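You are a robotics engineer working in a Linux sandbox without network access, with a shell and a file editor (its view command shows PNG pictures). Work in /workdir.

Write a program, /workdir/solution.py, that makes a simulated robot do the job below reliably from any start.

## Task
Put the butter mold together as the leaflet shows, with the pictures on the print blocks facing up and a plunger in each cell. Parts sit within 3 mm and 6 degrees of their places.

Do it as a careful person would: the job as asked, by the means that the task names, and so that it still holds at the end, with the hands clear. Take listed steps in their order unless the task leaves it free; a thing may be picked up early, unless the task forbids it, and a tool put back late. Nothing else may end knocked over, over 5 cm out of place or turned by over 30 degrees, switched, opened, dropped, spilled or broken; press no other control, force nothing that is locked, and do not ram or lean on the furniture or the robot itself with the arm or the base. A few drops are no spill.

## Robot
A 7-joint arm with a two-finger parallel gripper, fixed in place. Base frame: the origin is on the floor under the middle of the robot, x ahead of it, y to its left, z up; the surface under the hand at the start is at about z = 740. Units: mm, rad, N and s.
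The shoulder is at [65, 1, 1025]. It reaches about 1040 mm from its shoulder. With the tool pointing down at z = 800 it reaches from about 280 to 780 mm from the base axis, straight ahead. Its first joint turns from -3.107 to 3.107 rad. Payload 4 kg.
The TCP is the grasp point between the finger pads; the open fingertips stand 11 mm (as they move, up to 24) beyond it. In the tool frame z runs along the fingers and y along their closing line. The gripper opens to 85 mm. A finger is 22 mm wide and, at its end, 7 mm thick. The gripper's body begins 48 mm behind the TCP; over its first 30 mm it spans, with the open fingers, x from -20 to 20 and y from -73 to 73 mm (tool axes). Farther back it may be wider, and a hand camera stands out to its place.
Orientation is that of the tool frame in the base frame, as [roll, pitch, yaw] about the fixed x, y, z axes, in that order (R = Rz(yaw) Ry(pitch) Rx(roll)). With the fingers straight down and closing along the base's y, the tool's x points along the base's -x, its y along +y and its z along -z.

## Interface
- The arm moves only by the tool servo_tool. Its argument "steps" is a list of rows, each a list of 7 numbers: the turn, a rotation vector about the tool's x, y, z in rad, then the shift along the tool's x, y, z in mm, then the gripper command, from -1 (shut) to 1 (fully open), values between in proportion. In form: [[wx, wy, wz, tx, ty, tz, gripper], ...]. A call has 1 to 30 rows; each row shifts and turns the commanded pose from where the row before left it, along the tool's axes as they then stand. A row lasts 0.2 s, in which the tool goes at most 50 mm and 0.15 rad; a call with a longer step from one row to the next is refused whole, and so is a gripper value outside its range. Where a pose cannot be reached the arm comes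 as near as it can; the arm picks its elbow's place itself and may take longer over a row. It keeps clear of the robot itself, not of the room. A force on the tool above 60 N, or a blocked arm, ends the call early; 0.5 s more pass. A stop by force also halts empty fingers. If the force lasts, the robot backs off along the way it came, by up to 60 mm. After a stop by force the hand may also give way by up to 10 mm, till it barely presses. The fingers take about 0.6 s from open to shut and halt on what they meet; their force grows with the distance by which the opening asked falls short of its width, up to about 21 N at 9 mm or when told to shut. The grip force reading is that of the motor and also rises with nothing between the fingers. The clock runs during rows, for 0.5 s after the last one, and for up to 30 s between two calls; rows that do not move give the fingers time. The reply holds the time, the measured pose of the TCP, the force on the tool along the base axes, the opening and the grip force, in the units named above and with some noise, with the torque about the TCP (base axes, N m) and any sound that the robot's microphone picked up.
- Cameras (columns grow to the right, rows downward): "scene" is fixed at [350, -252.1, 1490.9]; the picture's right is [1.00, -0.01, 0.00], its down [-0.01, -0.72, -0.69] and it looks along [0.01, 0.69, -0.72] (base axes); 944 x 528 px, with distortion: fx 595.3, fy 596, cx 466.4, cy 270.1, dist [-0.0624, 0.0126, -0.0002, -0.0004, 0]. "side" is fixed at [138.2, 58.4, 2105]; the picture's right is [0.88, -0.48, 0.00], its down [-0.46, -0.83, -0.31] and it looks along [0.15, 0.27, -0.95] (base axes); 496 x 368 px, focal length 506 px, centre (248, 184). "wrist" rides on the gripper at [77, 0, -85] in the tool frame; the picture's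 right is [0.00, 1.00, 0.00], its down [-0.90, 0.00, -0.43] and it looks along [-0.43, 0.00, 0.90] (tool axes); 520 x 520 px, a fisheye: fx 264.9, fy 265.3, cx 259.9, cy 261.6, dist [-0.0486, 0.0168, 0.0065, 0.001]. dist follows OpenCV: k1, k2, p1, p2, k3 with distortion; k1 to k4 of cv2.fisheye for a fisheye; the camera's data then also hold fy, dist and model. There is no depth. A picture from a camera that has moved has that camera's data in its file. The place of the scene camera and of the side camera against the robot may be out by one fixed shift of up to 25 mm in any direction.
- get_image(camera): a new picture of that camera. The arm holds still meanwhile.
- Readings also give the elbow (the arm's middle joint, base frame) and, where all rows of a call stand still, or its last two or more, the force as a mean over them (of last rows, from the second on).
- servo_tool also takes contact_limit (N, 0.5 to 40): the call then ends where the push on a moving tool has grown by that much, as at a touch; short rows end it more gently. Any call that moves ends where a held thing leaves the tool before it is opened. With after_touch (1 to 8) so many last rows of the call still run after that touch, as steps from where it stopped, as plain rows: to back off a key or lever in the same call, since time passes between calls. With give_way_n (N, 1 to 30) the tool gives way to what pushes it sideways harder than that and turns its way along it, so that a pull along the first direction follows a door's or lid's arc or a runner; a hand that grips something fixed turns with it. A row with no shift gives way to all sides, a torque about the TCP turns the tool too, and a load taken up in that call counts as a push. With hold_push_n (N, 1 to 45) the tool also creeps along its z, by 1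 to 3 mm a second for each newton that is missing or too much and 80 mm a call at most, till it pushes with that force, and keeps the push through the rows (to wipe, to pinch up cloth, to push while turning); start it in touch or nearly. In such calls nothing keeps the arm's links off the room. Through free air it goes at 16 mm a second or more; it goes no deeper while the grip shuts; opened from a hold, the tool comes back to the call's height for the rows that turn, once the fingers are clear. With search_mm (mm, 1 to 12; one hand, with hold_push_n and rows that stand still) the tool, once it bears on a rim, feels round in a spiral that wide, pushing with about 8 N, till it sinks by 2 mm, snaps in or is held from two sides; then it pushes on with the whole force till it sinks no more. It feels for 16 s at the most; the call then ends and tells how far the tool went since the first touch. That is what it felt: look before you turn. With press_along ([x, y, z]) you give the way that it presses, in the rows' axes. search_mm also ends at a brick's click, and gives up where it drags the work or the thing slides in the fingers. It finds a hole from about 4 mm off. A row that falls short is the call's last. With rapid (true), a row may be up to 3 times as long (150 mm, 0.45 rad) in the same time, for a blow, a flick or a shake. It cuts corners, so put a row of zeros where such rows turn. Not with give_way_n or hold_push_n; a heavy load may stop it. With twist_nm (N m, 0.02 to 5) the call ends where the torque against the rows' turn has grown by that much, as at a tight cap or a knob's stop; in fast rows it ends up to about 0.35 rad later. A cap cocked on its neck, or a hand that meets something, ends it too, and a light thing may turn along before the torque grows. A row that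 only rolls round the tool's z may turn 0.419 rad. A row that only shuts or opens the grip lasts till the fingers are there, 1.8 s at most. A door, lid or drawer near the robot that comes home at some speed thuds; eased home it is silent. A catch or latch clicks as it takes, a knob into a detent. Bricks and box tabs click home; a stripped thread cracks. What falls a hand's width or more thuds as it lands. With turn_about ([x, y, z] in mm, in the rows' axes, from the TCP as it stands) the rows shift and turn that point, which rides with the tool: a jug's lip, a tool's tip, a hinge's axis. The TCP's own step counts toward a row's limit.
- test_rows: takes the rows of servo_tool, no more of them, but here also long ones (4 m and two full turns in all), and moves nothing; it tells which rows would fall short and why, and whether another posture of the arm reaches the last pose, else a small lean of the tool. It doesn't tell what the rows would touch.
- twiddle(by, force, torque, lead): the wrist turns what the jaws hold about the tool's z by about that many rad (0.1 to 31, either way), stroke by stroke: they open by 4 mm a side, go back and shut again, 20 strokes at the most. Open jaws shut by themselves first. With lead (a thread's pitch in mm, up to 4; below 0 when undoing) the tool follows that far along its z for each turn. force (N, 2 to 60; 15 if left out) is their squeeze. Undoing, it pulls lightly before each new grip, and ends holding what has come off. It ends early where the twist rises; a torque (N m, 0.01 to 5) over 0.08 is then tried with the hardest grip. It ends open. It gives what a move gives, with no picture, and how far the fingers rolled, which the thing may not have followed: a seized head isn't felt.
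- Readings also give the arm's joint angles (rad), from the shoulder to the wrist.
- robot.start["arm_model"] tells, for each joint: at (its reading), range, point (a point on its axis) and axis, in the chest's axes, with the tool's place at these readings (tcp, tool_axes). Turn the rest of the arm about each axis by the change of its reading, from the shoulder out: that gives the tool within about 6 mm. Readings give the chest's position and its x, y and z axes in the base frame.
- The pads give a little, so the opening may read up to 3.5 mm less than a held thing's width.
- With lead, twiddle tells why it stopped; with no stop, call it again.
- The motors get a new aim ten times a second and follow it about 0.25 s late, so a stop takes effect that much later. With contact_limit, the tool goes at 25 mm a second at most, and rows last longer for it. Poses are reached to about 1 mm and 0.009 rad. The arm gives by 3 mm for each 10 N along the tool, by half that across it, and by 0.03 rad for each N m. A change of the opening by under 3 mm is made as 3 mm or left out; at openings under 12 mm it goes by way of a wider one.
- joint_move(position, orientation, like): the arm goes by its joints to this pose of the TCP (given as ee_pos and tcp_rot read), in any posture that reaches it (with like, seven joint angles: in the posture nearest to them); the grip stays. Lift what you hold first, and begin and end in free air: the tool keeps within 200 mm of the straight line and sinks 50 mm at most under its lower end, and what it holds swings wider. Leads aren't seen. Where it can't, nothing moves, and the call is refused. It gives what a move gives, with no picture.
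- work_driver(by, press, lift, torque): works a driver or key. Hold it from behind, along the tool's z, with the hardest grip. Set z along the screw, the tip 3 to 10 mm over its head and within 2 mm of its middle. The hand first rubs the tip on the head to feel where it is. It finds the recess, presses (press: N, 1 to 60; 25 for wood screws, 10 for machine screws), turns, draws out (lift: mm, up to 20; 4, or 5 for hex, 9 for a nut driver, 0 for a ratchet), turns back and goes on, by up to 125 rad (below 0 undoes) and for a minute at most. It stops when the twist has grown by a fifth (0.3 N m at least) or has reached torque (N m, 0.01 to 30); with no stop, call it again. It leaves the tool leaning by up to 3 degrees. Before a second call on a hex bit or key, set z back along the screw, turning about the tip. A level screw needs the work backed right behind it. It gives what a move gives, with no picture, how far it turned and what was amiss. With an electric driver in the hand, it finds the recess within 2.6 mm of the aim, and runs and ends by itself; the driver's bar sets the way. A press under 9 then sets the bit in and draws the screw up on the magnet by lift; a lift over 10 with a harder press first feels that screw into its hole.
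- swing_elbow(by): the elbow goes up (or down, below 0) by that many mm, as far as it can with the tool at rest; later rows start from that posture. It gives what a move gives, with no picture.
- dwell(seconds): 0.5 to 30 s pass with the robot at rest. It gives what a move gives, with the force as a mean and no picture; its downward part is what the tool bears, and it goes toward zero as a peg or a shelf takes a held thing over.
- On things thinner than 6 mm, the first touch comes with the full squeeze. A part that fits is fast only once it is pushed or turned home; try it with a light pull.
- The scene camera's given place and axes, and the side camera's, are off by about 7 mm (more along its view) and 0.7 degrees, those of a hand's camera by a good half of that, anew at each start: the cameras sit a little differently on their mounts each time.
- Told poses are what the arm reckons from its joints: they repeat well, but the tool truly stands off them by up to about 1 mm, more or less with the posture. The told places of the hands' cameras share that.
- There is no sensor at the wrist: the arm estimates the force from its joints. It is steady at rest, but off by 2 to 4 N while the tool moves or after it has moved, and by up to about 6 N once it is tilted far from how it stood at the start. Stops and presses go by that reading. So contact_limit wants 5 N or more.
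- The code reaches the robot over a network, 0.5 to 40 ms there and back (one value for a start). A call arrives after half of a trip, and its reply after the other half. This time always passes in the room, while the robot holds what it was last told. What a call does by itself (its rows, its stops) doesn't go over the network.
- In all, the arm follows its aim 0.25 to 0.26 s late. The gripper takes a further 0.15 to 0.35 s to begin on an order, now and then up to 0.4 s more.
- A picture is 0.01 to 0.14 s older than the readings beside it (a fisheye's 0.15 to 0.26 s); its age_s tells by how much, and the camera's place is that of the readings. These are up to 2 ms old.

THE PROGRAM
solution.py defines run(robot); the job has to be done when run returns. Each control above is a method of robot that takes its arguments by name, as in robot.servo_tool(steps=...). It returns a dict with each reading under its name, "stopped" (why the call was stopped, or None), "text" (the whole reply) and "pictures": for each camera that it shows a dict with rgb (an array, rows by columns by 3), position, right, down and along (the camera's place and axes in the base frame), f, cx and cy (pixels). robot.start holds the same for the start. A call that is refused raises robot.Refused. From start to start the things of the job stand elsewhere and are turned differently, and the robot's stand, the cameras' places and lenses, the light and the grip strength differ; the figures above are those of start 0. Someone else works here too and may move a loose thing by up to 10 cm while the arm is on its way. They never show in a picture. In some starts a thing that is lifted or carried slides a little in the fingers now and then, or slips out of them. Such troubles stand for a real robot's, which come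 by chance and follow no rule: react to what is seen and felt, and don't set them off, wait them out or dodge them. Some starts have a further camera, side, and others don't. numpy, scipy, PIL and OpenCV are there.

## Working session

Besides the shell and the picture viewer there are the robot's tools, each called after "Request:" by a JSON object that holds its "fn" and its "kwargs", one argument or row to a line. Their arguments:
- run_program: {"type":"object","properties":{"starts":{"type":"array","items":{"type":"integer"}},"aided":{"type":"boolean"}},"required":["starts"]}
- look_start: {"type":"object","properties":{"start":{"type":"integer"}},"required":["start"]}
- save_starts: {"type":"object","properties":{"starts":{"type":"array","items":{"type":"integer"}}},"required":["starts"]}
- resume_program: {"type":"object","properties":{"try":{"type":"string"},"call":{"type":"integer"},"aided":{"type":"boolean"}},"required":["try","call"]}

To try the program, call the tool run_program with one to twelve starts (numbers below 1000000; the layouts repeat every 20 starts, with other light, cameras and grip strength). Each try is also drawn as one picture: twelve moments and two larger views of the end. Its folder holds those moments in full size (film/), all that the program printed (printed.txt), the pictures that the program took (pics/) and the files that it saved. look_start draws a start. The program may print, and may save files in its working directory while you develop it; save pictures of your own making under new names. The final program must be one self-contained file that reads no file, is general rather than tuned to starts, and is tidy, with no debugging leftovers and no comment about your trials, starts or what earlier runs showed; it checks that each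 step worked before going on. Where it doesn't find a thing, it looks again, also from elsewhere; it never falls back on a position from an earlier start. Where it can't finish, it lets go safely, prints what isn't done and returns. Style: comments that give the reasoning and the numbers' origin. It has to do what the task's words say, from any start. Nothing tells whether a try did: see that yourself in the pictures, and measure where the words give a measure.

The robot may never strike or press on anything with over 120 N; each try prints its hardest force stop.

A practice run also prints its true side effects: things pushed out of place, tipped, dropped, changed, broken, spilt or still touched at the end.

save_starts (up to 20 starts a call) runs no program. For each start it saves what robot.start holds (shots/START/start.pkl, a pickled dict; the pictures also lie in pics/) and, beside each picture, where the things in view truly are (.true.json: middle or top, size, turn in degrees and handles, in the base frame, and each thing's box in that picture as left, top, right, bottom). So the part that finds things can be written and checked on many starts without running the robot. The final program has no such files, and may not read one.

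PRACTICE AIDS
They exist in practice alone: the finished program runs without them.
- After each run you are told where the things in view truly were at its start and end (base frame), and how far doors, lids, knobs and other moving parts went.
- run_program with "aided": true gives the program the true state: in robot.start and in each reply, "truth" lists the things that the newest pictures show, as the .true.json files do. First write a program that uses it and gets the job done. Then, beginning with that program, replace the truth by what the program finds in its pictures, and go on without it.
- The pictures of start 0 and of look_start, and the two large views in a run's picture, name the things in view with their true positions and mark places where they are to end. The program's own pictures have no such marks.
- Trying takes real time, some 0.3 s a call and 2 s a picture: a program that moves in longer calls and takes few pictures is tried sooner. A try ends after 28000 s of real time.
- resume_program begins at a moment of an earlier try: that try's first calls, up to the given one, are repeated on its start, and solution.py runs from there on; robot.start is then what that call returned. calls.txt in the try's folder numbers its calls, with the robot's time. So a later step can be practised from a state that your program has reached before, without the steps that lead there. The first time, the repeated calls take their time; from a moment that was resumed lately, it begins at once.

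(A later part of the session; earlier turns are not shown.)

```bash
cd /workdir; cat src/50_plan.py
```

```text
# ---------------------------------------------------------------- planning

def first(answers):
    return next(filter(None, answers), None)


def clearance(tool, opening, obstacles, load=None):
    """How near the hand, and the load (a thing posed in the tool's frame), come to the obstacles."""
    bodies = [Thing(hand_shape(int(round(opening))), tool)] + ([Thing(load.shape, tool @ load.T)] if load else [])
    return min(body.gap(obstacle) for body in bodies for obstacle in obstacles)


# The fingers open this much wider than the part to take it and to let it go.
PICK_ROOM, RELEASE_ROOM = 12, 7
# A part waits this far over its entry while the hand looks, and that much higher for the look before.
HOVER, LOOK_STEP = 10, 22


def strain(arm, tool):
    """How awkward the arm's posture is, or None where it can't take it."""
    if not arm.reaches(tool):
        return None
    q = arm.joints(tool)
    lean = np.arccos(min(-tool[2, 2], 1))
    lean = 0.5 * lean + 2 * max(lean - 0.8, 0) ** 2 + 0.1 * (tool[2, 0] < -0.1)
    return lean + max(0.7 - q[3], 0) + 2 * max(0.45 - q[5], 0) + max(abs(q[6]) - 2.4, 0) + max(abs(q[4]) - 0.8, 0)


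def tightness(arm, grip, T, room, rise, obstacles):
    """The cost of how near the hand comes to things at the part's pose T, or None where that is not safe.

    The open hand comes or goes along its own axis, and the shut one straight up or down by rise.
    """
    hold = T @ grip.tool
    if clearance(hold, grip.width + room, obstacles) < 1.2:
        return None
    back = grip.drawn_back(T)
    if not (arm.reaches(back) and arm.reaches(shifted(hold, (rise + 15) * UP))):
        return None
    poses = [(shifted(hold, u * (back - hold)[:3, 3]), grip.width + room) for u in (0, 0.25, 0.6, 1)]
    poses += [(shifted(hold, u * rise * UP), grip.width) for u in (0, 0.4, 1)]
    least = 25.0
    for pose, opening in poses:
        least = min(least, clearance(pose, opening, obstacles))
        if least < 1.2:
            return None
    return 0.15 * max(2.5 - least, 0)


class Goal:
    """A pose to put a part in: a seat, with its index and the part's turn in it, or else a free spot."""

    def __init__(self, T, seat=None, turned=None, cost=0.0):
        self.T, self.seat, self.turned, self.cost = T, seat, turned, cost


def transfers(arm, bench, part, approaches, goals):
    """Yields the ways to take the part to one of the goals as (cost, part, grip, goal), the best first.

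    The hand holds the part in the same way at both ends. The goals have to share their tilt.
    """
    obstacles = bench.obstacles(but=[part])

    def firmest(approach):
        """The first of its grips that there is room for, with the cost of taking the part so."""
        ends = [(part.T, bench.table), (goals[0].T, apply(goals[0].T, part.shape.skin)[:, 2].min())]
        corners = np.array([corner for b in hand_boxes(approach.width) for corner in itertools.product(*b.T)])
        for grip in approach.grips:
            if all(apply(T @ grip.tool, corners)[:, 2].min() > floor + 1.2 for T, floor in ends):
                cost = tightness(arm, grip, part.T, PICK_ROOM, 20, obstacles)
                if cost is not None and grip.fits:
                    return grip, cost + grip.cost + bench.failures_near(part.T @ grip.tool)
        return None, None

    # The cheap tests come first, and each further one can only raise a choice's cost.
    choices, order, picks = [], itertools.count(), {}
    for approach in approaches if goals else []:
        start = part.T @ approach.tool
        to_take = strain(arm, start) if max(start[2, 2], (goals[0].T @ approach.tool)[2, 2]) < -0.25 else None
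        for goal in goals if to_take is not None else []:
            end = goal.T @ approach.tool
            to_put = strain(arm, end)
            if to_put is not None:
                cost = goal.cost + to_take + to_put + 0.03 * abs(arm.wrist(end) - arm.wrist(start))
                heapq.heappush(choices, (cost, next(order), "pick", approach, goal))
    while choices:
        cost, _, test, hold, goal = heapq.heappop(choices)
        if test == "pick":
            if hold not in picks:
                picks[hold] = firmest(hold)
            (hold, more), test = picks[hold], "put"
        elif test == "put":
            rise = HOVER + (0 if goal.seat is None else part.kind.entry)
            more, test = tightness(arm, hold, goal.T, RELEASE_ROOM, rise, obstacles), None
        else:
            yield cost, part, hold, goal
            continue
        if more is not None:
            heapq.heappush(choices, (cost + more, next(order), test, hold, goal))


def free_spots(arm, bench, part, rest):
    """Goals where the part, turned by rest from upright, can be set down: for each yaw the nearest few at an easy reach."""
    shape = part.shape
    middle = shape.bounds[0].mean(0)
    outline = apply(frame(R=rest), shape.skin - middle)
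    others = [thing for thing in bench.obstacles(but=[part])[1:] if thing not in bench.trays]
    taken = cKDTree(np.vstack([apply(thing.T, thing.shape.skin)[:, :2] for thing in others]))
    line = np.arange(-500, 500, 20)
    spots = bench.base.T[:2, 3] + np.array(list(itertools.product(line, line)))
    costs = (np.abs(np.linalg.norm(spots - arm.shoulder[:2], axis=1) - 520) / 400
             + np.linalg.norm(spots - part.middle[:2], axis=1) / 1000
             + np.maximum(90 - taken.query(spots)[0], 0) / 200)
    spots, costs = spots[np.argsort(costs)[:1200]], np.sort(costs)
    goals = []
    for yaw in ALL_ROUND:
        footprints = spots[:, None] + apply(flat(0, 0, 0, yaw), outline[::len(outline) // 30])[:, :2]
        floors, found = bench.floors_under(footprints), []
        for i in np.nonzero((floors > 0) & (taken.query(footprints)[0].min(1) > 20))[0]:
            if len(found) < 4 and all(np.linalg.norm(spots[i] - spots[j]) > 70 for j in found):
                T = flat(*spots[i], floors[i] - outline[:, 2].min(), yaw) @ frame(-rest @ middle, rest)
                if min(Thing(shape, T).gap(other) for other in others) > 15:
                    found.append(i)
                    goals.append(Goal(T, cost=costs[i]))
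    return goals


def seat_goals(bench, part):
    """Goals for the part's free seats, but for those that a loose part lies in the way of."""
    kind = part.kind
    loose = [other for other in bench.parts if other.seat is None and other is not part]
    goals = []
    for index in bench.free_seats(kind):
        seat = bench.seat_pose(kind, index)
        if all(Thing(kind.shape, shifted(seat, h * UP)).gap(other) > 0 for other in loose for h in range(0, kind.entry + 20, 10)):
            goals += [Goal(seat @ turned, index, turned) for turned in kind.turns]
    return goals


def has_routes(arm, bench, part, grip, goal):
    """Whether the empty hand gets to the part, and the full one to the goal."""
    rise = HOVER + LOOK_STEP + (0 if goal.seat is None else part.kind.entry)
    lifted, over = (shifted(T @ grip.tool, h * UP) for T, h in ((part.T, bench.lift_needed(part) or 30), (goal.T, rise)))
    return (plan_route(arm, arm.aim, grip.drawn_back(part.T), grip.width + PICK_ROOM, bench.obstacles())
            and plan_route(arm, lifted, over, grip.width, bench.obstacles(but=[part]), Thing(part.shape, inverse(grip.tool))))


def plan_seating(arm, bench, parts):
    """The best (part, grip, goal) that puts one of the parts into a seat, or None."""
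    ways = heapq.merge(*(transfers(arm, bench, part, part.kind.grips, seat_goals(bench, part)) for part in parts),
                       key=lambda way: way[0])
    return next((way[1:] for way in itertools.islice(ways, 8) if has_routes(arm, bench, *way[1:])), None)


def plan_relay(arm, bench, part, stages, leads_on):
    """The best (part, grip, goal) that sets the part down in a rest of one of these stages, or None.

    leads_on(stage) is asked with the part at the goal, and says whether that is of any use.
    """
    kind = part.kind
    for stage in stages:
        ways = heapq.merge(*(transfers(arm, bench, part, kind.grips + kind.approaches, free_spots(arm, bench, part, rest))
                             for rest in kind.rests[stage]), key=lambda way: way[0])
        tried = []
        for _, _, grip, goal in ways:
            # A goal that is turned much like one that failed would most likely fail too.
            if not any(np.linalg.norm(parts_of(inverse(T) @ goal.T)[3:]) < 0.5 for T in tried):
                tried.append(goal.T)
                if has_routes(arm, bench, part, grip, goal) and supposing(part, goal.T, lambda: leads_on(stage)):
                    return part, grip, goal
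            if len(tried) == 8:
                break
    return None


def supposing(part, T, question):
    """The answer to a question with the part at T."""
    was, part.T = part.T, Part(part.kind, T).T
    answer = question()
    part.T = was
    return answer


def plan_step(arm, bench, part, stages=None):
    """The first of the handlings that get the part into a seat, each in a rest nearer to upright; or None."""
    stages = len(part.kind.rests) if stages is None else stages
    return (plan_seating(arm, bench, [part])
            or plan_relay(arm, bench, part, range(stages), lambda stage: plan_step(arm, bench, part, stage)))


def plan_drag(arm, bench, part):
    """The shut hand's pose on a flat part, and a shift that brings the part nearer and into the open; or None."""
    obstacles = bench.obstacles(but=[part])
    points = apply(part.T, part.shape.skin)
    top = np.r_[apply(part.T, part.shape.boxes[0].mean(0))[:2], points[:, 2].max()]
    if np.ptp(points[:, 2]) > 25:
        return None
    bearing = arm.bearing(top)
    shifts = []
    for angle, far in itertools.product(ALL_ROUND, (40, 70, 100)):
        shift = far * np.array([np.cos(angle), np.sin(angle), 0])
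        way = [Thing(part.shape, shifted(part.T, u * shift + 2 * UP)) for u in np.linspace(0.2, 1, 5)]
        if np.cos(angle - bearing) < 0.2 and all(step.gap(obstacle) > 1 for step in way for obstacle in obstacles):
            room = min(way[-1].gap(thing, 80) for thing in bench.screens(but=[part]))
            shifts.append((max(np.linalg.norm((top + shift - arm.shoulder)[:2]), 650) - room + 0.1 * far, shift))
    corners = np.array([(x, y, fingertip(0)) for x in (-11, 11) for y in (-7, 7)])
    tools = []
    for lean, aside, heading in itertools.product((0, 0.25, 0.5, 0.75), (0, -0.5, 0.5), ALL_ROUND):
        tilt = turn(lean * np.array([np.sin(bearing + aside), -np.cos(bearing + aside), 0]))
        R = tilt @ hand_pose(top, heading)[:3, :3]
        lowest = min(corners @ R.T, key=lambda corner: corner[2]) if lean else R @ corners.mean(0)
        tools.append(frame(top - lowest, R))
    tools = sorted((tool for tool in tools if arm.reaches(tool)), key=lambda tool: strain(arm, tool))
    for (_, shift), tool in itertools.product(sorted(shifts, key=lambda s: s[0])[:6], tools):
        poses = [shifted(tool, u * shift + h * UP) for u, h in ((0, 0), (0, 25), (0.5, 0), (1, 0), (1, 25))]
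        if all(arm.reaches(T) and clearance(T, 0, obstacles) > 5 for T in poses):
            return tool, shift
    return None


def plan_route(arm, start, goal, opening, obstacles, load=None):
    """Waypoints from start to goal, or None.

    A held part may slide down by as much as it reaches between the fingers, and still has to pass
    over everything. Only at the end of the arm's reach will less room do.
    """
    held = min(fingertip(opening) - apply(load.T, load.shape.skin)[:, 2].min(), 28) if load else 0
    return first(lowest_route(arm, start, goal, opening, obstacles, load, sag) for sag in sorted({held, held / 2, 0})[::-1])


def lowest_route(arm, start, goal, opening, obstacles, load, sag):
    """The lowest route on which hand and load would be safe even if they hung lower by sag, or None.

    The hand rises, crosses and comes down. Where the leaflet or the reach is in the way of that,
    it first draws back towards the robot.
    """
    def drawn_back(T, by):
        bearing = arm.bearing(T[:3, 3])
        return shifted(T, -by * np.array([np.cos(bearing), np.sin(bearing), 0]))

    def safe(a, b, margin):
        poses = arm.path(a, b, speed=0.5)
        poses = poses[len(poses) // 2:] + poses[:len(poses) // 2]
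        sags = {0} if np.allclose(a[:2], b[:2]) else {0, sag}
        # A hitch can leave the arm in an awkward posture, and any way out will do that makes it no worse.
        allowed = max(PASSING, min(arm.excess(a), 0.5) + 0.005)
        return (all(arm.excess(T) < allowed for T in poses)
                and all(clearance(shifted(T, -down * UP), opening, obstacles, load) >= margin
                        for down in sorted(sags)[::-1] for T in poses))

    rooms = [min(clearance(T, opening, obstacles, load) - 1, 9) for T in (start, goal)]
    if safe(start, goal, 15):
        return [goal]
    lowest = max(start[2, 3], goal[2, 3])
    tries = itertools.product((0, 15, 30, 50, 75, 110, 160, 230), *[(0, 50, 110, 190)] * 2)
    checked = {}
    for lift, *backs in sorted(tries, key=lambda t: t[0] + 0.4 * (t[1] + t[2])):
        legs = []
        for end, (T, back) in enumerate(zip((start, goal), backs)):
            top = shifted(T, (lowest + lift - T[2, 3]) * UP)
            if (end, lift, back) not in checked:
                far = drawn_back(top, back)
                ways = [[top, far], [far]] + [[shifted(T, h * UP), far] for h in (25, 60)] if back else [[top]]
                checked[end, lift, back] = next(
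                    (way for way in ways if all(safe(a, b, rooms[end]) for a, b in zip([T] + way, way))), None)
            legs.append(checked[end, lift, back])
        if legs[0] and legs[1] and safe(legs[0][-1], legs[1][-1], 9):
            return legs[0] + legs[1][::-1] + [goal]
    return None
```

```bash
cd /workdir; sed -n 1,270p src/60_job.py
```

```text
# ---------------------------------------------------------------- the job

TABLE_HEIGHT = 740.0
NUDGES = [(0, 0), (0, 0), (0.8, 0), (-0.8, 0), (0, 0.7), (0, -0.7), (1.5, 0.5), (-1.5, -0.5), (0.5, -1.3), (-0.5, 1.3)]


class Unfinished(Exception):
    """The job can't go on."""


class Hitch(Exception):
    """A step went wrong, and the things round a place have to be looked at anew."""

    def __init__(self, what, where):
        super().__init__(what)
        self.where = np.array(where)


class Job:
    def __init__(self, robot):
        self.robot, self.arm = robot, Arm(robot)
        self.bench = Bench(TABLE_HEIGHT)
        self.mount = MOUNT
        # The part between the fingers, its grip, and its pose in the tool frame.
        self.held = self.grip = self.in_hand = None
        self.dead_ends = 0

    # ---- moving and looking

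    def look(self):
        picture = self.robot.get_image(camera="wrist")["pictures"]["wrist"]
        return View(picture, self.arm.pose @ self.mount, self.arm.pose, self.arm.width)

    def move(self, *goals, speed=1.0):
        stop = self.arm.move(*goals, speed=speed)
        self.check_hold()
        if stop:
            print("   move stop:", stop, self.arm.reply["joint angles"])  #DBG
            raise Hitch("the arm was held up", self.arm.pose[:3, 3])

    def rise(self, by):
        self.move(shifted(self.arm.aim, by * UP), speed=0.5)

    def travel(self, goal):
        load = Thing(self.held.shape, self.in_hand) if self.held else None
        route = plan_route(self.arm, self.arm.aim, goal, self.arm.width, self.bench.obstacles(), load)
        if route is None:
            raise Hitch("there is no safe way for the hand", goal[:3, 3])
        self.move(*route)

    def withdraw(self):
        """Takes the empty hand up to a high pose, if there is a safe way. Returns that pose."""
        arm = self.arm
        high = self.high_pose(arm.bearing(arm.pose[:3, 3]))
        arm.move(*plan_route(arm, arm.aim, high, arm.width, self.bench.obstacles()) or [])
        return high

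    def straighten(self):
        """Brings the empty arm into the posture with the elbow up; if need be by its joints, over the leaflet's top."""
        if not self.arm.raise_elbow():
            high = self.withdraw()
            if self.arm.pose[2, 3] > high[2, 3] - 20:
                self.arm.unfold(high)

    def check_hold(self):
        if self.held and (not self.grip.keeps(self.arm.width) or "left the tool" in (self.arm.reply["stopped"] or "")):
            part, self.held = self.held, None
            self.bench.doubt_seats()
            raise Hitch("a %s slipped out" % part.kind.name, (self.arm.pose @ self.in_hand)[:3, 3])

    def viewpoint(self, target, height, swing=0.0, lean=0.0, back=0.0):
        """A pose with the TCP this high over the table and back from the target, the camera turned by swing; or None.

        The hand stays nearer to the robot, or higher, where reach or room ask for it.
        """
        bearing = self.arm.bearing(target)
        outward, heading = (np.array([np.cos(a), np.sin(a), 0]) for a in (bearing, bearing + swing))
        obstacles = self.bench.obstacles()
        for higher, nearer in sorted(itertools.product(range(0, 200, 30), range(-195, 400, 15)),
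                                     key=lambda step: step[0] + abs(step[1])):
            p = np.r_[target[:2], self.bench.table + height + higher] - back * heading - nearer * outward
            T = hand_pose(p, self.arm.bearing(p) + swing, lean)
            if self.arm.reaches(T) and clearance(T, self.arm.width, obstacles) > 20:
                return T
        return None

    def look_at(self, target, *viewpoints):
        """Views of the target from those of the viewpoints that there is a safe way to."""
        arm, views = self.arm, []
        for viewpoint in viewpoints:
            T = self.viewpoint(target, *viewpoint)
            route = T is not None and plan_route(arm, arm.aim, T, arm.width, self.bench.obstacles())
            if route:
                self.move(*route)
                views.append(self.look())
        if len(views) < len(viewpoints) / 2:
            raise Hitch("there is no place to look from", target)
        return views

    # ---- finding things

    def overview(self, bearing):
        """Three views from above the leaflet's top (270 mm), which together show a metre of the table."""
        views = []
        for b in bearing + np.array([0, -0.45, 0.45]):
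            self.travel(self.high_pose(b))
            views.append(self.look())
        return views

    def high_pose(self, bearing):
        p = self.arm.shoulder + 430 * np.array([np.cos(bearing), np.sin(bearing), 0])
        return hand_pose((p[0], p[1], self.bench.table + 350), bearing, 0.35)

    def find_bench(self):
        """Finds base, leaflet and trays, and the wrist camera's true mount."""
        arm, bench = self.arm, self.bench
        # The scene camera is aimed at the work, so the search begins where its axis meets the table.
        scene = self.robot.start["pictures"]["scene"]
        eye, along = np.array(scene["position"]), np.array(scene["along"])
        ahead = arm.bearing(eye + along * (bench.table - eye[2]) / along[2])
        arm.move(shifted(arm.pose, max(bench.table + 350 - arm.pose[2, 3], 0) * UP))
        arm.unfold(self.high_pose(ahead))
        for bearing in ahead + np.array([0, 0.3, -0.3, 0.7, -0.7]):
            views = self.overview(bearing)
            centre = arm.shoulder + 560 * np.array([np.cos(bearing), np.sin(bearing), 0])
            bench.learn_colour(views, centre)
            T = bench.spot_base(views, centre)
            if T is None:
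                continue
            bench.base = Thing(BASE, T)
            if not bench.find_leaflet(views, T[:3, 3], arm.bearing(T[:3, 3])):
                continue
            # Turns and leans of the hand tell the mount's error apart from the base's place.
            close = self.look_at(T[:3, 3], (160, -2.6, 0, 40), (150, -1.3, -0.25, 80), (140, -1.3, 0.45, -20),
                                 (100, 0.4, 0, 20), (140, 1.3, 0.45, -20), (160, 2.6, 0, 40), (200, 0, 0, 40))
            self.mount, bench.base.T = calibrate(BASE, T, views + close)
            bench.table = bench.base.T[2, 3]
            print("base", bench.base.T[:3, 3], np.degrees(yaw_of(bench.base.T)), "mount", self.mount[:3, 3] - MOUNT[:3, 3], np.array([agreement(BASE, bench.base.T, [view], ()) for view in close]))  #DBG
            if (min(agreement(BASE, bench.base.T, [view], ()) for view in close) > 0.7
                    and bench.find_leaflet(views + close[-1:], T[:3, 3], arm.bearing(T[:3, 3]))
                    and bench.find_trays(views, T[:3, 3])):
                bench.find_bare_table(views, T[:3, 3])
                return
        raise Unfinished("the base, the leaflet or a tray was not found")

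    def find_all_parts(self):
        bench = self.bench
        for tray in bench.trays:
            views = self.look_at(tray.T[:3, 3], (220, 0, 0.25, 60), (210, 1.4), (210, 0, 0, 90), (210, -1.4))
            bench.find_parts(views, tray.T[:3, 3], 330)
        bench.note_holders()
        print("missing", [bench.missing(kind) for kind in STEPS])  #DBG

    def look_round(self, centre):
        """Slanting views of a place from all sides, and one from above."""
        return self.look_at(centre, (150, -1.3, 0.45, 170), (150, -0.9, -0.15, -20), (150, 0, 0, -20), (160, 0, 0, 80),
                            (150, 0, 0.45, 190), (150, 0.9, -0.15, -20), (150, 1.3, 0.45, 170))

    def search(self, where):
        """Finds out what became of the parts round a place, and looks elsewhere for any that are still missing."""
        arm, bench = self.arm, self.bench
        arm.set_opening(85)
        self.straighten()
        places = [thing.T[:3, 3] for thing in [bench.base] + bench.trays]
        places.sort(key=lambda place: np.linalg.norm(place - where))
        beyond = [arm.shoulder + 1.35 * (place - arm.shoulder) for place in places]
        for centre in [where] + places + beyond:
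            self.explore(self.look_round(centre), centre)
            print("   missing", [bench.missing(kind) for kind in STEPS], "call", len(REC.log))  #DBG
            if not any(bench.missing(kind) for kind in STEPS):
                return

    def explore(self, views, centre):
        self.bench.find_mold(views)
        self.bench.forget_moved(views, centre)
        self.bench.find_fallen(views, centre)
        self.bench.find_parts(views, centre, 250)

    def inspect(self):
        """Looks the mold over from four sides. Parts that don't sit in their seats count as loose again."""
        bench = self.bench
        self.arm.set_opening(85)
        views = self.look_at(bench.base.T[:3, 3], (170, -1.4, 0, 10), (170, 0), (160, 0, 0.3, 150), (170, 1.4, 0, 10))
        if not bench.align(views):
            raise Hitch("the mold has moved", bench.base.T[:3, 3])
        for part in bench.check_seats(views):
            raise Hitch("a %s is not in its seat" % part.kind.name, part.middle)

    # ---- taking and letting go

    def refit(self, part, views):
        """Measures a part anew. Returns whether it is still about where it was."""
        others = self.bench.screens(but=[part])
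        if part.level:
            T = snap(part.shape, part.T, views, others, level_ranges(part.shape, 4))
            T, agreed = fit(part.shape, T, views, others, (3, 3, 0.15, 1e-9, 1e-9, 0.05))
        else:
            T, agreed = fit(part.shape, part.T, views, others, (0.7, 0.7, 0.7, 0.01, 0.01, 0.01))
        print("   refit", parts_of(inverse(part.T) @ T) * MR, round(agreed, 2))  #DBG
        if agreed > 0.5:
            part.T = T
        return agreed > 0.5

    def take(self, part, grip):
        arm = self.arm
        self.straighten()
        arm.set_opening(min(grip.width + PICK_ROOM, (arm.grip + 1) * 42.5))
        self.travel(grip.drawn_back(part.T))
        arm.set_opening(grip.width + PICK_ROOM)
        above = self.look()
        if not self.refit(part, [above]):
            raise Hitch("a %s is not where it was" % part.kind.name, part.middle)
        self.move(part.T @ grip.tool @ frame((0, 0, -20)))
        arm.press(part.T @ grip.tool, 8)
        if np.linalg.norm((part.T @ grip.tool - arm.pose)[:3, 3]) < 3 and self.refit(part, [above, self.look()]):
            if np.linalg.norm((part.T @ grip.tool - arm.pose)[:3, 3]) > 1:
                arm.press(part.T @ grip.tool, 8)
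            # The pads square the part up across the closing line; along them it stays as it stood.
            offset = parts_of(inverse(arm.pose @ inverse(grip.tool) @ grip.pads) @ part.T @ grip.pads)
            arm.set_opening(0)
            print("   offset", offset * MR, "width", arm.width, arm.reply["grip_force"], arm.reply["force"])  #DBG
            if grip.keeps(arm.width):
                self.held, self.grip = part, grip
                offset *= (1, 0, 1, 0, 1, grip.on_peg)
                self.in_hand = stepped(inverse(grip.tool) @ grip.pads, offset) @ inverse(grip.pads)
                self.bench.parts.remove(part)
                self.rise(self.bench.lift_needed(part) or 30)
                return
            arm.set_opening(grip.width + PICK_ROOM)
        self.move(grip.drawn_back(part.T))
        raise Hitch("a %s could not be gripped" % part.kind.name, part.middle)

    def let_go(self, T):
        """Releases the part, which stands at T, and draws the hand back. Returns the part."""
        part, self.held = Part(self.held.kind, T), None
        self.bench.parts.append(part)
        self.arm.set_opening(self.arm.width + RELEASE_ROOM)
        back = self.grip.drawn_back(T) - T @ self.grip.tool
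        self.move(shifted(self.arm.aim, back[:3, 3]), speed=0.5)
        return part

    def hover(self, T, height, knocked):
        """Brings the held part over T and measures how it sits in the hand. Returns the view from there."""
        goal = shifted(T @ inverse(self.in_hand), height * UP)
        if np.linalg.norm((goal - self.arm.aim)[:2, 3]) > 15 or np.linalg.norm(parts_of(inverse(goal) @ self.arm.aim)[3:]) > 0.3:
            self.travel(shifted(goal, LOOK_STEP * UP))
        else:
            self.move(shifted(self.arm.aim, max(goal[2, 3] - self.arm.aim[2, 3], 0) * UP), shifted(goal, LOOK_STEP * UP))
        higher = self.look()
        # The part may have slid down since it was taken, so the hand feels its way.
        self.arm.press(goal, 8)
        self.move()
        view = self.look()
        self.measure_in_hand(view.shared_with(higher), knocked)
        return view

    def measure_in_hand(self, view, knocked):
        """The part can sink and swivel between the pads, and roll about its peg, but not move across them.

        One picture tells a shift along the sight line poorly, so the part is taken to sit as
        before unless a slide, or else any such move, is clearly borne out.
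        """
        shape, others = self.held.shape, self.bench.screens()
        before = view.tool @ self.in_hand
        pads = before @ self.grip.pads
        pivot = stepped(self.grip.pads, (0, 0, 0, 0, np.arctan2(pads[2, 0], pads[2, 2]), 0))
        roll = 0.13 * self.grip.on_peg
        best = None
```

```bash
cd /workdir; sed -n 271,520p src/60_job.py
```

```text
        # Each guess: how far the part has sunk, the ranges round that, the doubt then, and the edge points it must gain.
        for sunk, ranges, doubt, needed in (
                (0, (0, 0, 0, 0, 0), (0.3, 0.3, 0.3, 0.004, 0.004), 0),
                (5, (0, 0, 5, 0, 0), (0.3, 0.3, 1.5, 0.004, 0.004), 2),
                (17, (0, 0, 7, 0, 0), (0.3, 0.3, 1.5, 0.004, 0.004), 6),
                (2, (4, 0, 7, 0, 0.2 if knocked else 0.08), (1.5, 0.3, 1.5, 0.004, 0.03), 2 if knocked else 4)):
            T = snap(shape, shifted(before, -sunk * UP), [view], others, ranges + (roll,), pivot)
            T, agreed = fit(shape, T, [view], others, doubt + (0.004 + roll / 5,), pivot=pivot)
            if best is None or advantage(shape, T, best, view, others) > needed:
                best = T
        print("   in hand", parts_of(inverse(before @ pivot) @ best @ pivot) * MR, round(agreement(shape, best, [view], others), 2), "width", self.arm.width)  #DBG
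        self.in_hand = inverse(view.tool) @ best

    def lower(self, T, start, end=-3.5):
        """Lowers the held part from start to end over T, or till it bears on something. Returns how far over T it is then."""
        goal = T @ inverse(self.in_hand)
        self.move(shifted(goal, start * UP))
        stop = self.arm.press(shifted(goal, end * UP), 8)
        self.check_hold()
        print("   after " if stop or end < 0 else "   passed", parts_of(inverse(T) @ self.arm.pose @ self.in_hand) * MR, (stop or "")[:14], np.array(self.arm.reply["force"]))  #DBG
        return (self.arm.pose - goal)[2, 3]

    # ---- putting down

    def insert(self, goal):
        arm, bench, kind = self.arm, self.bench, self.held.kind
        # The arm lands within half a millimetre, which is all the play there is. So a part that
        # catches is lifted, measured again and tried a little along or across the mold.
        for attempt, nudge in enumerate(NUDGES):
            seat = bench.seat_pose(kind, goal.seat) @ goal.turned
            view = self.hover(seat, kind.entry + HOVER, attempt > 0 or not self.held.level)
            if not bench.align([view], [Thing(kind.shape, view.tool @ self.in_hand)]):
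                raise Hitch("the mold has moved", bench.base.T[:3, 3])
            seat = bench.seat_pose(kind, goal.seat) @ goal.turned
            height = self.enter(shifted(seat, bench.base.T[:3, :2] @ nudge), attempt)
            if height < 0.6 * kind.snag:
                if height < -1.5:
                    # No touch yet: the part sits higher in the fingers than it seemed.
                    arm.press(shifted(arm.aim, -6 * UP), 6)
                self.let_go(seat).seat = goal.seat
                return
        bench.doubt_seats()
        raise Hitch("a %s does not go in" % kind.name, seat[:3, 3])

    def enter(self, seat, attempt):
        """Works the held part down into a seat. Returns how far over it the part ends."""
        kind = self.held.kind
        if kind is BOARDS:
            # Nothing holds the blocks across the mold yet, so a board comes down further out and then lines them up.
            height = self.lower(stepped(seat, (0, -BLOCK_PLAY - 1 if attempt else -4, 0, 0, 0, 0)), kind.entry + 3, 14)
            if height > 16:
                return height
            self.arm.press(shifted(seat @ inverse(self.in_hand), 14 * UP), 8)
            return self.hook_in(seat, (145.9, 0, 0), 10, 0.035, attempt)
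        if kind is CLAMPS:
            height = self.lower(seat, kind.entry + 3, 12)
            return height if height > 14 else self.hook_in(seat, (7, 0, 22.5), 6.1, 0.25, attempt)
        height = self.lower(seat, kind.entry + 3)
        if height > 0.6 * kind.snag and kind is not PLUNGERS:
            # A block is held low enough to slide any way on the rim it rests on; a divider would swivel but for the
            # way across the pads. Friction and the arm's give swallow the first millimetre.
            ways = [(np.cos(a), np.sin(a) * (kind is BLOCKS)) for a in ALL_ROUND[::2]]
            self.arm.rub([size * self.bench.base.T[:3, :2] @ way for size in (1.2, 2.4) for way in ways] + [np.zeros(3)] * 6, 8)
            self.check_hold()
            height = (self.arm.pose @ self.in_hand - seat)[2, 3]
            print("   rubbed", parts_of(inverse(seat) @ self.arm.pose @ self.in_hand) * MR, (self.arm.reply["stopped"] or "")[:60], np.array(self.arm.reply["force"]))  #DBG
            if 2 < height < kind.entry - 5:
                height = self.lower(seat, height + 1)
        return height

    def hook_in(self, seat, edge, rim, tilt, attempt):
        """Dips one edge of the held part into its slot, moves it up to the slot's wall, levels the part and lowers it.

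        The slots for boards and clamps have no lead-in, but their walls line a tilted part up.
        edge is a point on the part's lower edge, and rim the slot's depth. Returns how far over the seat the part ends.
        """
        def pose(side, along, height, angle):
            pivot = frame(np.multiply(edge, (side, 1, 1)))
            return stepped(seat @ pivot, (along * side, 0, height, 0, angle * side, 0)) @ inverse(pivot) @ inverse(self.in_hand)

        # Halfway down its tilt the one edge is in the slot and the other still clears the rim.
        dip = rim - edge[0] * tilt
        ways = []
        for side in BOTH:
            way = [pose(side, *step) for step in ((-2, rim + 4, tilt), (-2, dip, tilt), (1.7, dip, tilt), (1.7, rim - 3, 0))]
            room = min(clearance(T, self.arm.width, self.bench.obstacles()) for T in way)
            if room > 0.5 and all(self.arm.reaches(T, passing=True) for T in way):
                ways.append((-room, side, way))
        if not ways:
            return self.lower(seat, rim + 3)
        _, side, way = sorted(ways)[attempt % len(ways)]
        self.move(way[0], speed=0.5)
        if self.arm.press(way[1], 8):
            print("   dip stopped")  #DBG
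            return rim
        self.move(*way[2:], speed=0.5)
        print("   hook", side, np.array(self.arm.reply["force"]), [round(w[0], 1) for w in ways])  #DBG
        height = self.lower(stepped(seat, (0.8 * side, 0, 0, 0, 0, 0)), rim - 3.5)
        # Friction at the wall can halt a part that is in the slot, so that one is pressed once more in the middle.
        return self.lower(seat, height + 1) if 1 < height < rim - 2 else height

    def set_down(self, goal):
        """Puts the held part on a free spot and looks how it stands there."""
        self.hover(goal.T, HOVER, True)
        if self.lower(goal.T, HOVER - 2) < -2:
            self.arm.press(shifted(self.arm.aim, -5 * UP), 6)
        self.search(self.let_go(goal.T).middle)

    def put_aside(self):
        """Frees the hand of a part that did not get to its goal: where it stood before, or else on a free spot."""
        arm, bench, grip = self.arm, self.bench, self.grip
        part = Part(self.held.kind, arm.aim @ self.in_hand)
        before = [Goal(self.held.T)] if self.held.level and bench.gap_of(part.shape, self.held.T) > -2 else []
        spots = (free_spots(arm, bench, part, rest) for rest in itertools.chain(*part.kind.rests))
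        for goals in itertools.chain([before], spots):
            goals = [goal for goal in goals if arm.reaches(goal.T @ grip.tool) and (goal.T @ grip.tool)[2, 2] < -0.25]
            for goal in sorted(goals, key=lambda goal: goal.cost + strain(arm, goal.T @ grip.tool)):
                if tightness(arm, grip, goal.T, RELEASE_ROOM, HOVER, bench.obstacles()) is not None:
                    return self.set_down(goal)
        raise Unfinished("there is no place to set a %s down" % part.kind.name)

    def drag(self, part, tool, shift):
        """Slides a part that no grip reaches by pressing on it with the shut fingertips."""
        arm = self.arm
        self.straighten()
        arm.set_opening(0)
        self.travel(shifted(tool, 25 * UP))
        was = part.T
        if not self.refit(part, [self.look()]):
            raise Hitch("a %s is not where it was" % part.kind.name, part.middle)
        tool = shifted(tool, (part.T - was)[:3, 3])
        if arm.press(shifted(tool, -10 * UP), 6):
            arm.rub([u * shift for u in np.r_[0, 0, np.linspace(0, 1, 26), 1, 1]], 6)
        arm.move(shifted(arm.aim, 35 * UP), speed=0.5)
        part.T = shifted(part.T, shift)
        self.search(part.middle)

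    # ---- the steps

    def advance(self, kind):
        """Seats one part of this kind, or else does something that brings one nearer to that."""
        arm, bench = self.arm, self.bench
        loose = [part for part in bench.loose(kind) if bench.lift_needed(part)] or bench.loose(kind)
        # A fallen part may lean on others or lie in their way, so it goes first.
        fallen = [part for part in loose if tilt_of(part.T) > 0.1 or part.T[2, 3] > bench.table + 10]
        for group in (fallen, [part for part in loose if part not in fallen]):
            plan = plan_seating(arm, bench, group) or first(plan_step(arm, bench, part) for part in group)
            if plan:
                return self.transfer(*plan)
            for part in group:
                plan = plan_drag(arm, bench, part)
                if plan:
                    print(kind.name, "drag", plan[1], "call", len(REC.log))  #DBG
                    return self.drag(part, *plan)
        in_the_way = [part for part in bench.parts if part.seat is None and (
            part.gap(bench.base) < 5 or any(part.gap(other, 60) < 60 for other in loose if other is not part))]
        plan = first(plan_relay(arm, bench, part, range(len(part.kind.rests)), lambda stage: True) for part in in_the_way)
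        if plan:
            return self.transfer(*plan)
        # The parts may have been seen wrongly, so they are looked for anew before the job is given up.
        self.dead_ends += 1
        if self.dead_ends > 2:
            raise Unfinished("no %s can be taken" % kind.name)
        bench.parts = [part for part in bench.parts if part not in loose]
        raise Hitch("no way was found to take a %s" % kind.name, loose[0].middle)

    def transfer(self, part, grip, goal):
        print(part.kind.name, "to", goal.seat, "lean", round(np.arccos(min(1, -(part.T @ grip.tool)[2, 2])), 2), "t", self.arm.reply["time"], "call", len(REC.log), "width", grip.width, "cost", round(grip.cost, 2), "end lean", round(np.arccos(min(1, -(goal.T @ grip.tool)[2, 2])), 2))  #DBG
        # The attempt counts as failed unless it gets to its end.
        self.bench.failures.append(part.T @ grip.tool)
        self.take(part, grip)
        if goal.seat is None:
            self.set_down(goal)
        else:
            self.insert(goal)
        self.bench.failures.pop()

    def back_off(self):
        """Gets clear of whatever the hand is among: a full hand upwards, an empty one the way it points."""
        arm = self.arm
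        poses = [shifted(arm.aim, 30 * way) for way in ([UP] if self.held else [-arm.aim[:3, 2], UP])]
        arm.move(*[T for T in poses if arm.reaches(T, passing=True)][:1], speed=0.5)
        self.check_hold()

    def assemble(self):
        """Does the leaflet's steps in their order, and goes on to the next only when one has been seen to be done."""
        bench = self.bench
        hitch, most_seated, idle = None, 0, 0
        # Clearing five dividers away and turning a fallen board over takes a dozen rounds that seat nothing.
        while idle < 16:
            try:
                if hitch:
                    self.back_off()
                    if self.held:
                        self.put_aside()
                    self.search(hitch.where)
                    hitch = None
                kind = next((kind for kind in STEPS if bench.free_seats(kind)), None)
                if bench.unchecked() and bench.unchecked() is not kind:
                    self.inspect()
                elif kind is None:
                    return
                elif bench.loose(kind):
                    self.advance(kind)
                else:
                    self.search(bench.base.T[:3, 3])
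                    if bench.free_seats(kind) and not bench.loose(kind):
                        raise Unfinished("a %s was not found" % kind.name)
            except Hitch as new:
                print("Hitch:", new)
                print("   at", new.where, "call", len(REC.log))  #DBG
                hitch = new
            seated = sum(part.seat is not None for part in bench.parts)
            most_seated, idle = max(seated, most_seated), 0 if seated > most_seated else idle + 1
        raise Unfinished("too many steps went wrong")

    def give_up(self):
        """Sets what the hand holds down on whatever is under it, and gets the fingers clear."""
        arm = self.arm
        if self.held:
            arm.press(shifted(arm.aim, (self.bench.table - arm.aim[2, 3]) * UP), 6)
            arm.set_opening(arm.width + RELEASE_ROOM)
            self.held = None
        self.back_off()


MR = np.array([1, 1, 1, 1000, 1000, 1000])  #DBG


def run(robot):
    job = Job(robot)
    try:
        job.find_bench()
        job.find_all_parts()
        job.assemble()
    except (Unfinished, Hitch, robot.Refused) as reason:
        job.give_up()
        left = ["%d of the %ss" % (len(job.bench.free_seats(kind)), kind.name) for kind in STEPS if job.bench.free_seats(kind)]
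        print("Not done: %s. Not in place: %s." % (reason, ", ".join(left) or "none that is known, but the last look failed"))
    job.withdraw()
```

```bash
cd /workdir; ls runs | tail -30; for f in runs/*/printed.txt; do n=$(grep -c "^board to None" $f); if [ $n -gt 0 ]; then echo "== $f $n"; fi; done; cat dev/footer.py
```

```text
040_start11
040_start14
040_start17
040_start2
040_start7
040_start8
041_start106
041_start107
041_start108
041_start109
042_start11
042_start14
042_start2
042_start8
043_start201
043_start204
043_start205
043_start210
043_start213
043_start216
044_start200
044_start203
044_start212
044_start215
044_start216
044_start218
045_start216
046_start216
047_start216
048_start216


# ======== development only: record every call; for rehearsing the recovery, let chosen parts fall
import pickle as _pk, time as _tm, traceback as _tb, random as _rnd
_run = run
INJECT = {}
#INJECT#
class _Rec:
    def __init__(s, r):
        s._r = r; s.start = r.start; s.Refused = r.Refused; s.log = [("start", {}, s._pack(r.start))]
        s.drop = False; s.width = 85; s.rnd = _rnd.Random(int(1000 * sum(r.start["joint angles"]) + sum(r.start["ee_pos"])) + INJECT.get("seed", 0))
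    def _pack(s, o):
        o = dict(o)
        if o.get("pictures"):
            o["pictures"] = {c: {**p, "rgb": cv2.imencode(".png", p["rgb"])[1]} for c, p in o["pictures"].items()}
        return o
    def __getattr__(s, n):
        f = getattr(s._r, n)
        def g(**k):
            if n == "servo_tool" and s.drop and len(k["steps"]) > 8:
                s.drop = False; rows = [list(r) for r in k["steps"]]
                cut = s.rnd.randint(*INJECT.get("rows", (2, 14))); cut = min(cut, len(rows) - 5); rows = rows[:cut + 4]
                for r in rows[cut:]: r[6] = min(1, (s.width + 9) / 42.5 - 1)
                f(steps=rows); o = dict(f(steps=[[0, 0, 0, 0, 0, 0, -1]])); o["stopped"] = "the held thing left the tool"
                print("INJECT at row", cut)
            else: o = f(**k)
            s.width = o.get("gripper_width", s.width)
            s.log.append((n, k, s._pack(o))); return o
        return g
_take = Job.take
def _take2(job, part, grip):
    if part.kind.name == INJECT.get("until"): raise SystemExit
    _take(job, part, grip)
    name = part.kind.name
    if INJECT.get(name, 0) > 0 and part.level and REC.rnd.random() < INJECT.get("p", 1):
        INJECT[name] -= 1; REC.drop = True
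Job.take = _take2
def _state(job):
    b = job.bench
    return dict(call=len(REC.log) - 1, mount=job.mount, table=b.table, colour=b.colour, base=b.base.T.copy(), leaflet=b.leaflet.T, trays=[(t.T, 2 * t.shape.half - 2) for t in b.trays],
      holders=[(h.shape is BOARD_HOLDER, h.T) for h in b.holders], parts=[(p.kind.name, p.T.copy(), p.seat) for p in b.parts], not_bare=b.not_bare.data)
CASES = []; STATES = []
def _saver(name):
    f = getattr(Job, name)
    def g(job, *a):
        if not job.held:
            c = _state(job); c.update(time=job.arm.reply["time"], aim=job.arm.aim, grip=job.arm.grip, what=name, arg=a[0] if name == "search" else None, checked=[p.checked for p in job.bench.parts], failures=list(job.bench.failures), start={k: REC.start[k] for k in ("arm_model", "chest position")})
            STATES.append(c)
        return f(job, *a)
    setattr(Job, name, g)
for _n in ("advance", "inspect", "search"): _saver(_n)
def _resume(rec):
    import glob
    c = [dict(c, run=f.split("/")[-2][:3]) for f in sorted(glob.glob("/workdir/runs/*/states.pkl")) for c in _pk.load(open(f, "rb")) if abs(c["time"] - rec.start["time"]) < 25 and np.linalg.norm(c["aim"][:3, 3] - rec.start["ee_pos"]) < 3]
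    c = min(c, key=lambda c: np.linalg.norm(c["aim"][:3, 3] - rec.start["ee_pos"]) + 9 * (c["run"] != INJECT.get("run", c["run"]))); print("resume", c["run"], c["call"], c["what"])
    rec.start = {**c["start"], **rec.start}; job = Job(rec); b = job.bench; job.mount = c["mount"]; job.arm.aim = c["aim"]; job.arm.grip = c["grip"]
    b.table = c["table"]; b.colour = c["colour"]; b.base = Thing(BASE, c["base"]); b.leaflet = Thing(SHEET, c["leaflet"]); b.failures = c["failures"]
    b.trays = [Thing(tray_shape(*z), T) for T, z in c["trays"]]; b.holders = [Thing(BOARD_HOLDER if k else DIVIDER_HOLDER, T) for k, T in c["holders"]]; b.not_bare = cKDTree(c["not_bare"])
    for (n, T, seat), ch in zip(c["parts"], c["checked"]):
        p = Part({k.name: k for k in STEPS}[n], T); p.seat = seat; p.checked = ch; b.parts.append(p)
    job.find_bench = lambda: None
    job.find_all_parts = lambda: job.search(c["arg"]) if c["what"] == "search" else None
    globals()["Job"] = lambda robot: job

_explore = Job.explore
def _explore2(job, views, centre):
    c = _state(job); c["centre"] = centre; c["views"] = [v.call for v in views]; CASES.append(c)
    _explore(job, views, centre); c["after"] = [(p.kind.name, p.T.copy(), p.seat) for p in job.bench.parts]
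Job.explore = _explore2
_look = Job.look
def _look2(job):
    v = _look(job); v.call = len(REC.log) - 1; return v
Job.look = _look2
REC = None
def run(robot):
    global REC
    REC = _Rec(robot); t = _tm.time(); c = _tm.process_time()
    np.set_printoptions(precision=1, suppress=True, linewidth=200, legacy="1.25")
    import contextlib
    try:
        with open("dbg.txt", "w") as f, contextlib.redirect_stdout(f):
            if "arm_model" not in robot.start or robot.start["time"] > 1: _resume(REC)
            try: _run(REC)
            except SystemExit: pass
    finally:
        print("".join(l for l in open("dbg.txt") if not l.startswith(" ") and " call " not in l and not l.startswith(("base", "missing")))[-400:])
        _pk.dump(REC.log, open("log.pkl", "wb")); _pk.dump(CASES, open("cases.pkl", "wb")); _pk.dump(STATES, open("states.pkl", "wb"))
        open("time.txt", "w").write("%.0f s real, %.0f s cpu\n" % (_tm.time() - t, _tm.process_time() - c))
```

```bash
cd /workdir; for f in runs/04[2-4]*/dbg.txt runs/03*/dbg.txt runs/040*/dbg.txt; do n=$(grep -c "^board to None" $f); if [ $n -gt 0 ]; then echo "== $f $n"; grep -A14 "^board to None" $f | grep -E "^board to None|after|forget board|fallen board|in hand|Hitch" | cut -c1-170; fi; done 2>/dev/null | head -150
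```

```text
== runs/042_start11/dbg.txt 3
board to None lean 0.43 t 640.3 call 310 width 62.2 cost 0.12 end lean 1.31
   in hand [ 0.1 -0.1  0.2  1.1 -1.2 -0.7] 0.85 width 62.1
   after  [-1.   0.1 -0.6 -1.3 -1.3  2.3] stopped in row [0.7 0.4 1. ]
   forget board [419.3 490.4 885.3] 194 1004
   fallen board [311.4 566.7 807. ] [-0.   0.5 -0.9] 0.87 False None
board to None lean 0.79 t 1110.1 call 487 width 62.2 cost 0.27 end lean 0.79
   in hand [-0.   0.  -0.1 -0.9  0.4  0.5] 0.88 width 62.1
   after  [ 0.8  0.2 -0.5  1.   1.7  1.9] stopped in row [0.8 0.7 2.3]
board to None lean 0.52 t 1208.5 call 521 width 12.1 cost 0.16 end lean 1.05
   in hand [-0.  -0.  -0.1 -0.6 -0.4 -0.6] 0.99 width 11.9
   after  [-0.7  0.3 -0.1  1.2  1.   0.1]  [ 1.  -1.2  7.1]
Hitch: the arm was held up
== runs/042_start8/dbg.txt 1
board to None lean 0.43 t 423.8 call 197 width 12.1 cost 0.2 end lean 0.26
   in hand [-0.1  0.1  0.   0.4  0.5 -1.2] 0.89 width 12.1
   after  [-0.4 -0.3  0.4 -0.1  1.2 -2.4]  [ 0.6 -2.1  5.7]
   in hand [-0.1 -0.1  0.   0.5 -0.2 -0.2] 0.98 width 12.1
== runs/043_start216/dbg.txt 1
board to None lean 1.04 t 666.7 call 271 width 12.1 cost 0.24 end lean 0.52
Hitch: a board could not be gripped
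Hitch: there is no place to look from
Hitch: there is no place to look from
Hitch: there is no place to look from
Hitch: there is no place to look from
Hitch: there is no place to look from
Hitch: there is no place to look from
== runs/044_start200/dbg.txt 1
board to None lean 0.34 t 646.3 call 304 width 62.2 cost 0.29 end lean 1.31
   in hand [ 0.1 -0.  -0.2  3.4 -1.2 -0.6] 0.89 width 62.1
   after  [-0.9 -0.9  0.1 -2.9 -1.1 -2.2] stopped in row [1.9 3.4 2.5]
   in hand [-0.  -0.1 -0.1 -0.1  1.6 -0.3] 0.98 width 12.0
== runs/044_start216/dbg.txt 1
board to None lean 0.9 t 715.3 call 273 width 62.2 cost 0.23 end lean 0.79
   in hand [-0.9  0.3 -0.  -2.  -1.  -2. ] 0.91 width 61.9
   after  [-0.5  0.6 -0.1  2.9 -0.5  5.4]  [0.5 0.2 4. ]
   forget board [195.1 670.4 889.1] 36 921
   fallen board [375.2 468.2 765.8] [ 0.  -0.1  1. ] 0.62 False None
== runs/038_start0/dbg.txt 2
board to None lean 0.75 t 382.8 call 183 width 12.1 cost 0.17 end lean 0.26
   in hand [ 0.  -0.1 -0.  -1.4  0.7  0.6] 0.97 width 12.1
   after  [ 0.3  0.5 -0.3  2.1 -1.8  1.1]  [-0.1 -0.5  6.6]
   in hand [-0.1 -0.2 -0.  -0.8  0.5 -0.8] 0.95 width 12.1
board to None lean 0.89 t 2813.1 call 1713 width 62.2 cost 0.54 end lean 0.79
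   in hand [-0.1  0.2  0.3  0.8  1.6  0.3] 0.94 width 61.9
   after  [-0.8  0.  -0.2 -1.5  1.7 -3.6]  [3.4 0.4 6.8]
Hitch: a block could not be gripped
== runs/038_start15/dbg.txt 1
board to None lean 1.03 t 464.0 call 216 width 12.1 cost 0.17 end lean 0.79
   in hand [ 0.1 -0.1 -0.1  1.3 -0.2  0.5] 0.75 width 12.0
   after  [ 0.4  0.3 -0.1 -1.3 -1.7 -0.2] stopped in row [-0.6  1.9  1.3]
   in hand [ 0.   0.1 -5.5  0.  -0.3  0.6] 0.95 width 12.0
== runs/038_start9/dbg.txt 3
board to None lean 0.47 t 584.3 call 244 width 62.2 cost 0.16 end lean 0.79
   in hand [-1.9  0.  -2.3 -0.6 39.1 -2.3] 0.93 width 62.1
   after  [-2.6 -0.2  0.5  0.  -0.6  0.5] stopped in row [-2.4 -0.9  2.6]
   forget board [510.5 295.5 889.9] 107 968
   fallen board [411.3 376.7 791.3] [-0.   0.9 -0.4] 0.9 False None
board to None lean 0.84 t 820.2 call 322 width 62.2 cost 0.24 end lean 0.79
   in hand [ 0.1  0.  -0.8 -0.2  1.6  1.1] 0.85 width 62.1
   after  [-0.7  0.3  0.4 -1.2 -0.1 -1.4] stopped in row [ 2.3  2.5 -2.2]
board to None lean 0.52 t 927.1 call 356 width 12.1 cost 0.17 end lean 1.05
   in hand [  -3.9   -0.    -8.3   -0.  -175.3    0.6] 0.56 width 11.9
   after  [ 0.4 -0.6 -3.3 -3.5 -7.  -2.3]  [-3.1 -0.4  2. ]
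   forget board [268.3 333.4 740. ] 1072 2129
   fallen board [282.4 318.4 740. ] [ 0. -0.  1.] 0.92 True None
   in hand [  0.   -0.2 -20.5  -0.3   0.1   0.6] 0.86 width 11.9
== runs/039_start0/dbg.txt 2
board to None lean 1.05 t 356.8 call 175 width 62.2 cost 0.38 end lean 0.52
   in hand [-0.   0.1 -0.  -0.3  0.9  0. ] 0.94 width 61.9
   after  [ 0.2 -0.  -0.4  3.8  1.1  0.8] stopped in row [ 0.8  2.  -0.8]
board to None lean 0.79 t 465.9 call 209 width 12.1 cost 0.09 end lean 0.79
   in hand [-0.   0.  -0.  -0.1 -0.3  1.4] 0.93 width 12.1
   after  [ 0.4 -0.2 -0.2 -0.4 -0.1 -1.7] stopped in row [3.1 1.2 2.9]
   in hand [ 0.1  0.  -0.   1.3  0.3  0.9] 0.91 width 12.1
== runs/039_start12/dbg.txt 2
board to None lean 0.0 t 333.9 call 156 width 62.2 cost 0.08 end lean 0.0
   in hand [-0.  -0.1 -0.  -0.2 -0.3  0.6] 1.0 width 62.0
   after  [ 0.6  0.2 -0.1  0.4 -0.6 -1.8] stopped in row [ 1.8 -0.4  3.3]
board to None lean 0.53 t 410.1 call 188 width 62.2 cost 0.23 end lean 1.05
   in hand [ 0.1  0.  -0.   0.4 -3.2 -0. ] 0.99 width 62.0
   after  [ 1.3  0.5  0.5  2.9 -2.9 -0.9] stopped in row [ 2.4 -0.9  1.2]
   in hand [-0.  -0.  -0.   0.1  0.4 -0.3] 0.89 width 12.1
== runs/039_start15/dbg.txt 2
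board to None lean 0.66 t 399.4 call 184 width 62.2 cost 0.39 end lean 1.05
   in hand [ 0.2 -0.1  0.  -2.2 -4.1 -0.6] 0.87 width 62.0
   after  [-0.7 -0.5 -0.1  4.9 -0.6 -1.8] stopped in row [-2.4  1.5  0.1]
board to None lean 0.52 t 500.7 call 218 width 62.2 cost 0.11 end lean 0.52
   in hand [ 0.  -0.1 -0.  -1.  -0.3  0.4] 0.9 width 62.0
   after  [-1.2 -1.2 -0.5  0.2  1.3 -3.5]  [-1.2  0.1  6.6]
   in hand [-0.  -0.  -0.1 -0.3  1.2  0.5] 0.97 width 12.0
== runs/039_start3/dbg.txt 1
board to None lean 0.79 t 364.6 call 183 width 12.1 cost 0.1 end lean 0.0
   in hand [-0.  -0.1 -0.1 -0.6  0.7  0.3] 0.91 width 12.0
   after  [ 0.5 -0.4  0.6 -1.   3.   2.9]  [-0.8  0.5  3.5]
   in hand [-0.1 -0.1 -0.  -0.9  0.3 -0.6] 0.96 width 12.0
== runs/039_start6/dbg.txt 4
board to None lean 0.09 t 346.6 call 176 width 62.2 cost 0.04 end lean 0.0
   in hand [-0.  -0.1 -0.2 -0.3  2.1  0.6] 0.83 width 62.0
   after  [ 1.  -0.4 -1.  -3.9 -0.1 -0.9] stopped in row [-0.4  1.7 -2.2]
board to None lean 0.26 t 429.9 call 210 width 62.2 cost 0.12 end lean 1.31
   in hand [-0.2  0.1  0.   0.8  0.8  0.2] 0.98 width 62.0
   after  [-0.2  0.2  0.6  0.3 -0.7 -0.5] stopped in row [0.4 3.6 1.8]
   forget board [579.4 160.6 885.1] 184 1130
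   fallen board [523.2 178.2 757.5] [0.1 1.  0.2] 0.96 False None
board to None lean 0.64 t 526.8 call 246 width 62.2 cost 0.28 end lean 1.05
   in hand [ 0.2  0.1 -0.4  0.1 -3.4  0.9] 0.96 width 62.0
   after  [-0.9 -0.6 -0.1 -1.   2.7  0.6] stopped in row [ 0.7  2.4 -0.3]
board to None lean 1.12 t 634.2 call 280 width 12 cost 0.0 end lean 0.45
   in hand [-0.  -0.1 -0.1 -0.8  1.2  0.5] 0.98 width 12.0
   after  [ 0.7 -1.2  1.  -4.   0.9  3.8] stopped in row [0.8 2.3 2.3]
   in hand [ 0.  -0.   0.   0.9 -0.2  2.4] 0.92 width 12.0
== runs/040_start11/dbg.txt 2
board to None lean 0.62 t 769.2 call 373 width 62.2 cost 0.17 end lean 1.05
   in hand [-0.1 -0.  -0.1 -2.2  1.   0. ] 0.98 width 62.1
   after  [-0.3 -0.5 -0.3 -1.7  1.5  6.4]  [1.3 0.6 8. ]
board to None lean 0.53 t 879.2 call 408 width 12.1 cost 0.17 end lean 1.05
   in hand [ 0.   0.  -0.  -0.1  0.5  1.2] 0.98 width 11.9
   after  [ 0.8 -0.4  0.8 -1.9 -0.8 -0.1] stopped in row [ 2.3 -1.3  0.3]
   in hand [ 0.   0.  -0.   0.7  0.2  1.3] 0.99 width 11.9
== runs/040_start14/dbg.txt 1
board to None lean 0.77 t 357.7 call 187 width 62.2 cost 0.61 end lean 1.05
   in hand [-0.1  0.  -0.1 -3.4  2.1 -2.6] 0.81 width 62.1
   after  [ 1.  -0.6 -0.3  0.2 -6.2  3.7] stopped in row [1.6 0.7 3.2]
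   in hand [-0.1 -0.1 -0.1  0.5  0.8 -1.7] 0.86 width 12.1
== runs/040_start8/dbg.txt 2
board to None lean 0.57 t 451.4 call 209 width 62.2 cost 0.12 end lean 1.05
   in hand [-0.   0.2 -0.1  1.9 -1.1 -0.1] 1.0 width 62.0
   after  [ 0.5  0.7  0.3  2.3  1.1 -5.7] stopped in row [ 1.2 -2.1  1.7]
   forget board [443.7 380.8 885.3] 133 1070
   fallen board [331.5 349.8 745.6] [ 0.  1. -0.] 0.95 False None
board to None lean 0.78 t 633.9 call 267 width 62.2 cost 0.38 end lean 0.79
   in hand [-0.   0.1  0.1 -2.5 -0.7  0.5] 0.89 width 62.0
   after  [-0.6 -1.1  0.1  2.3 -1.5 -4.3] stopped in row [ 1.  -1.4  0.8]
   in hand [ 0.  -0.2  0.  -0.4  0.  -0.6] 0.91 width 12.1
```

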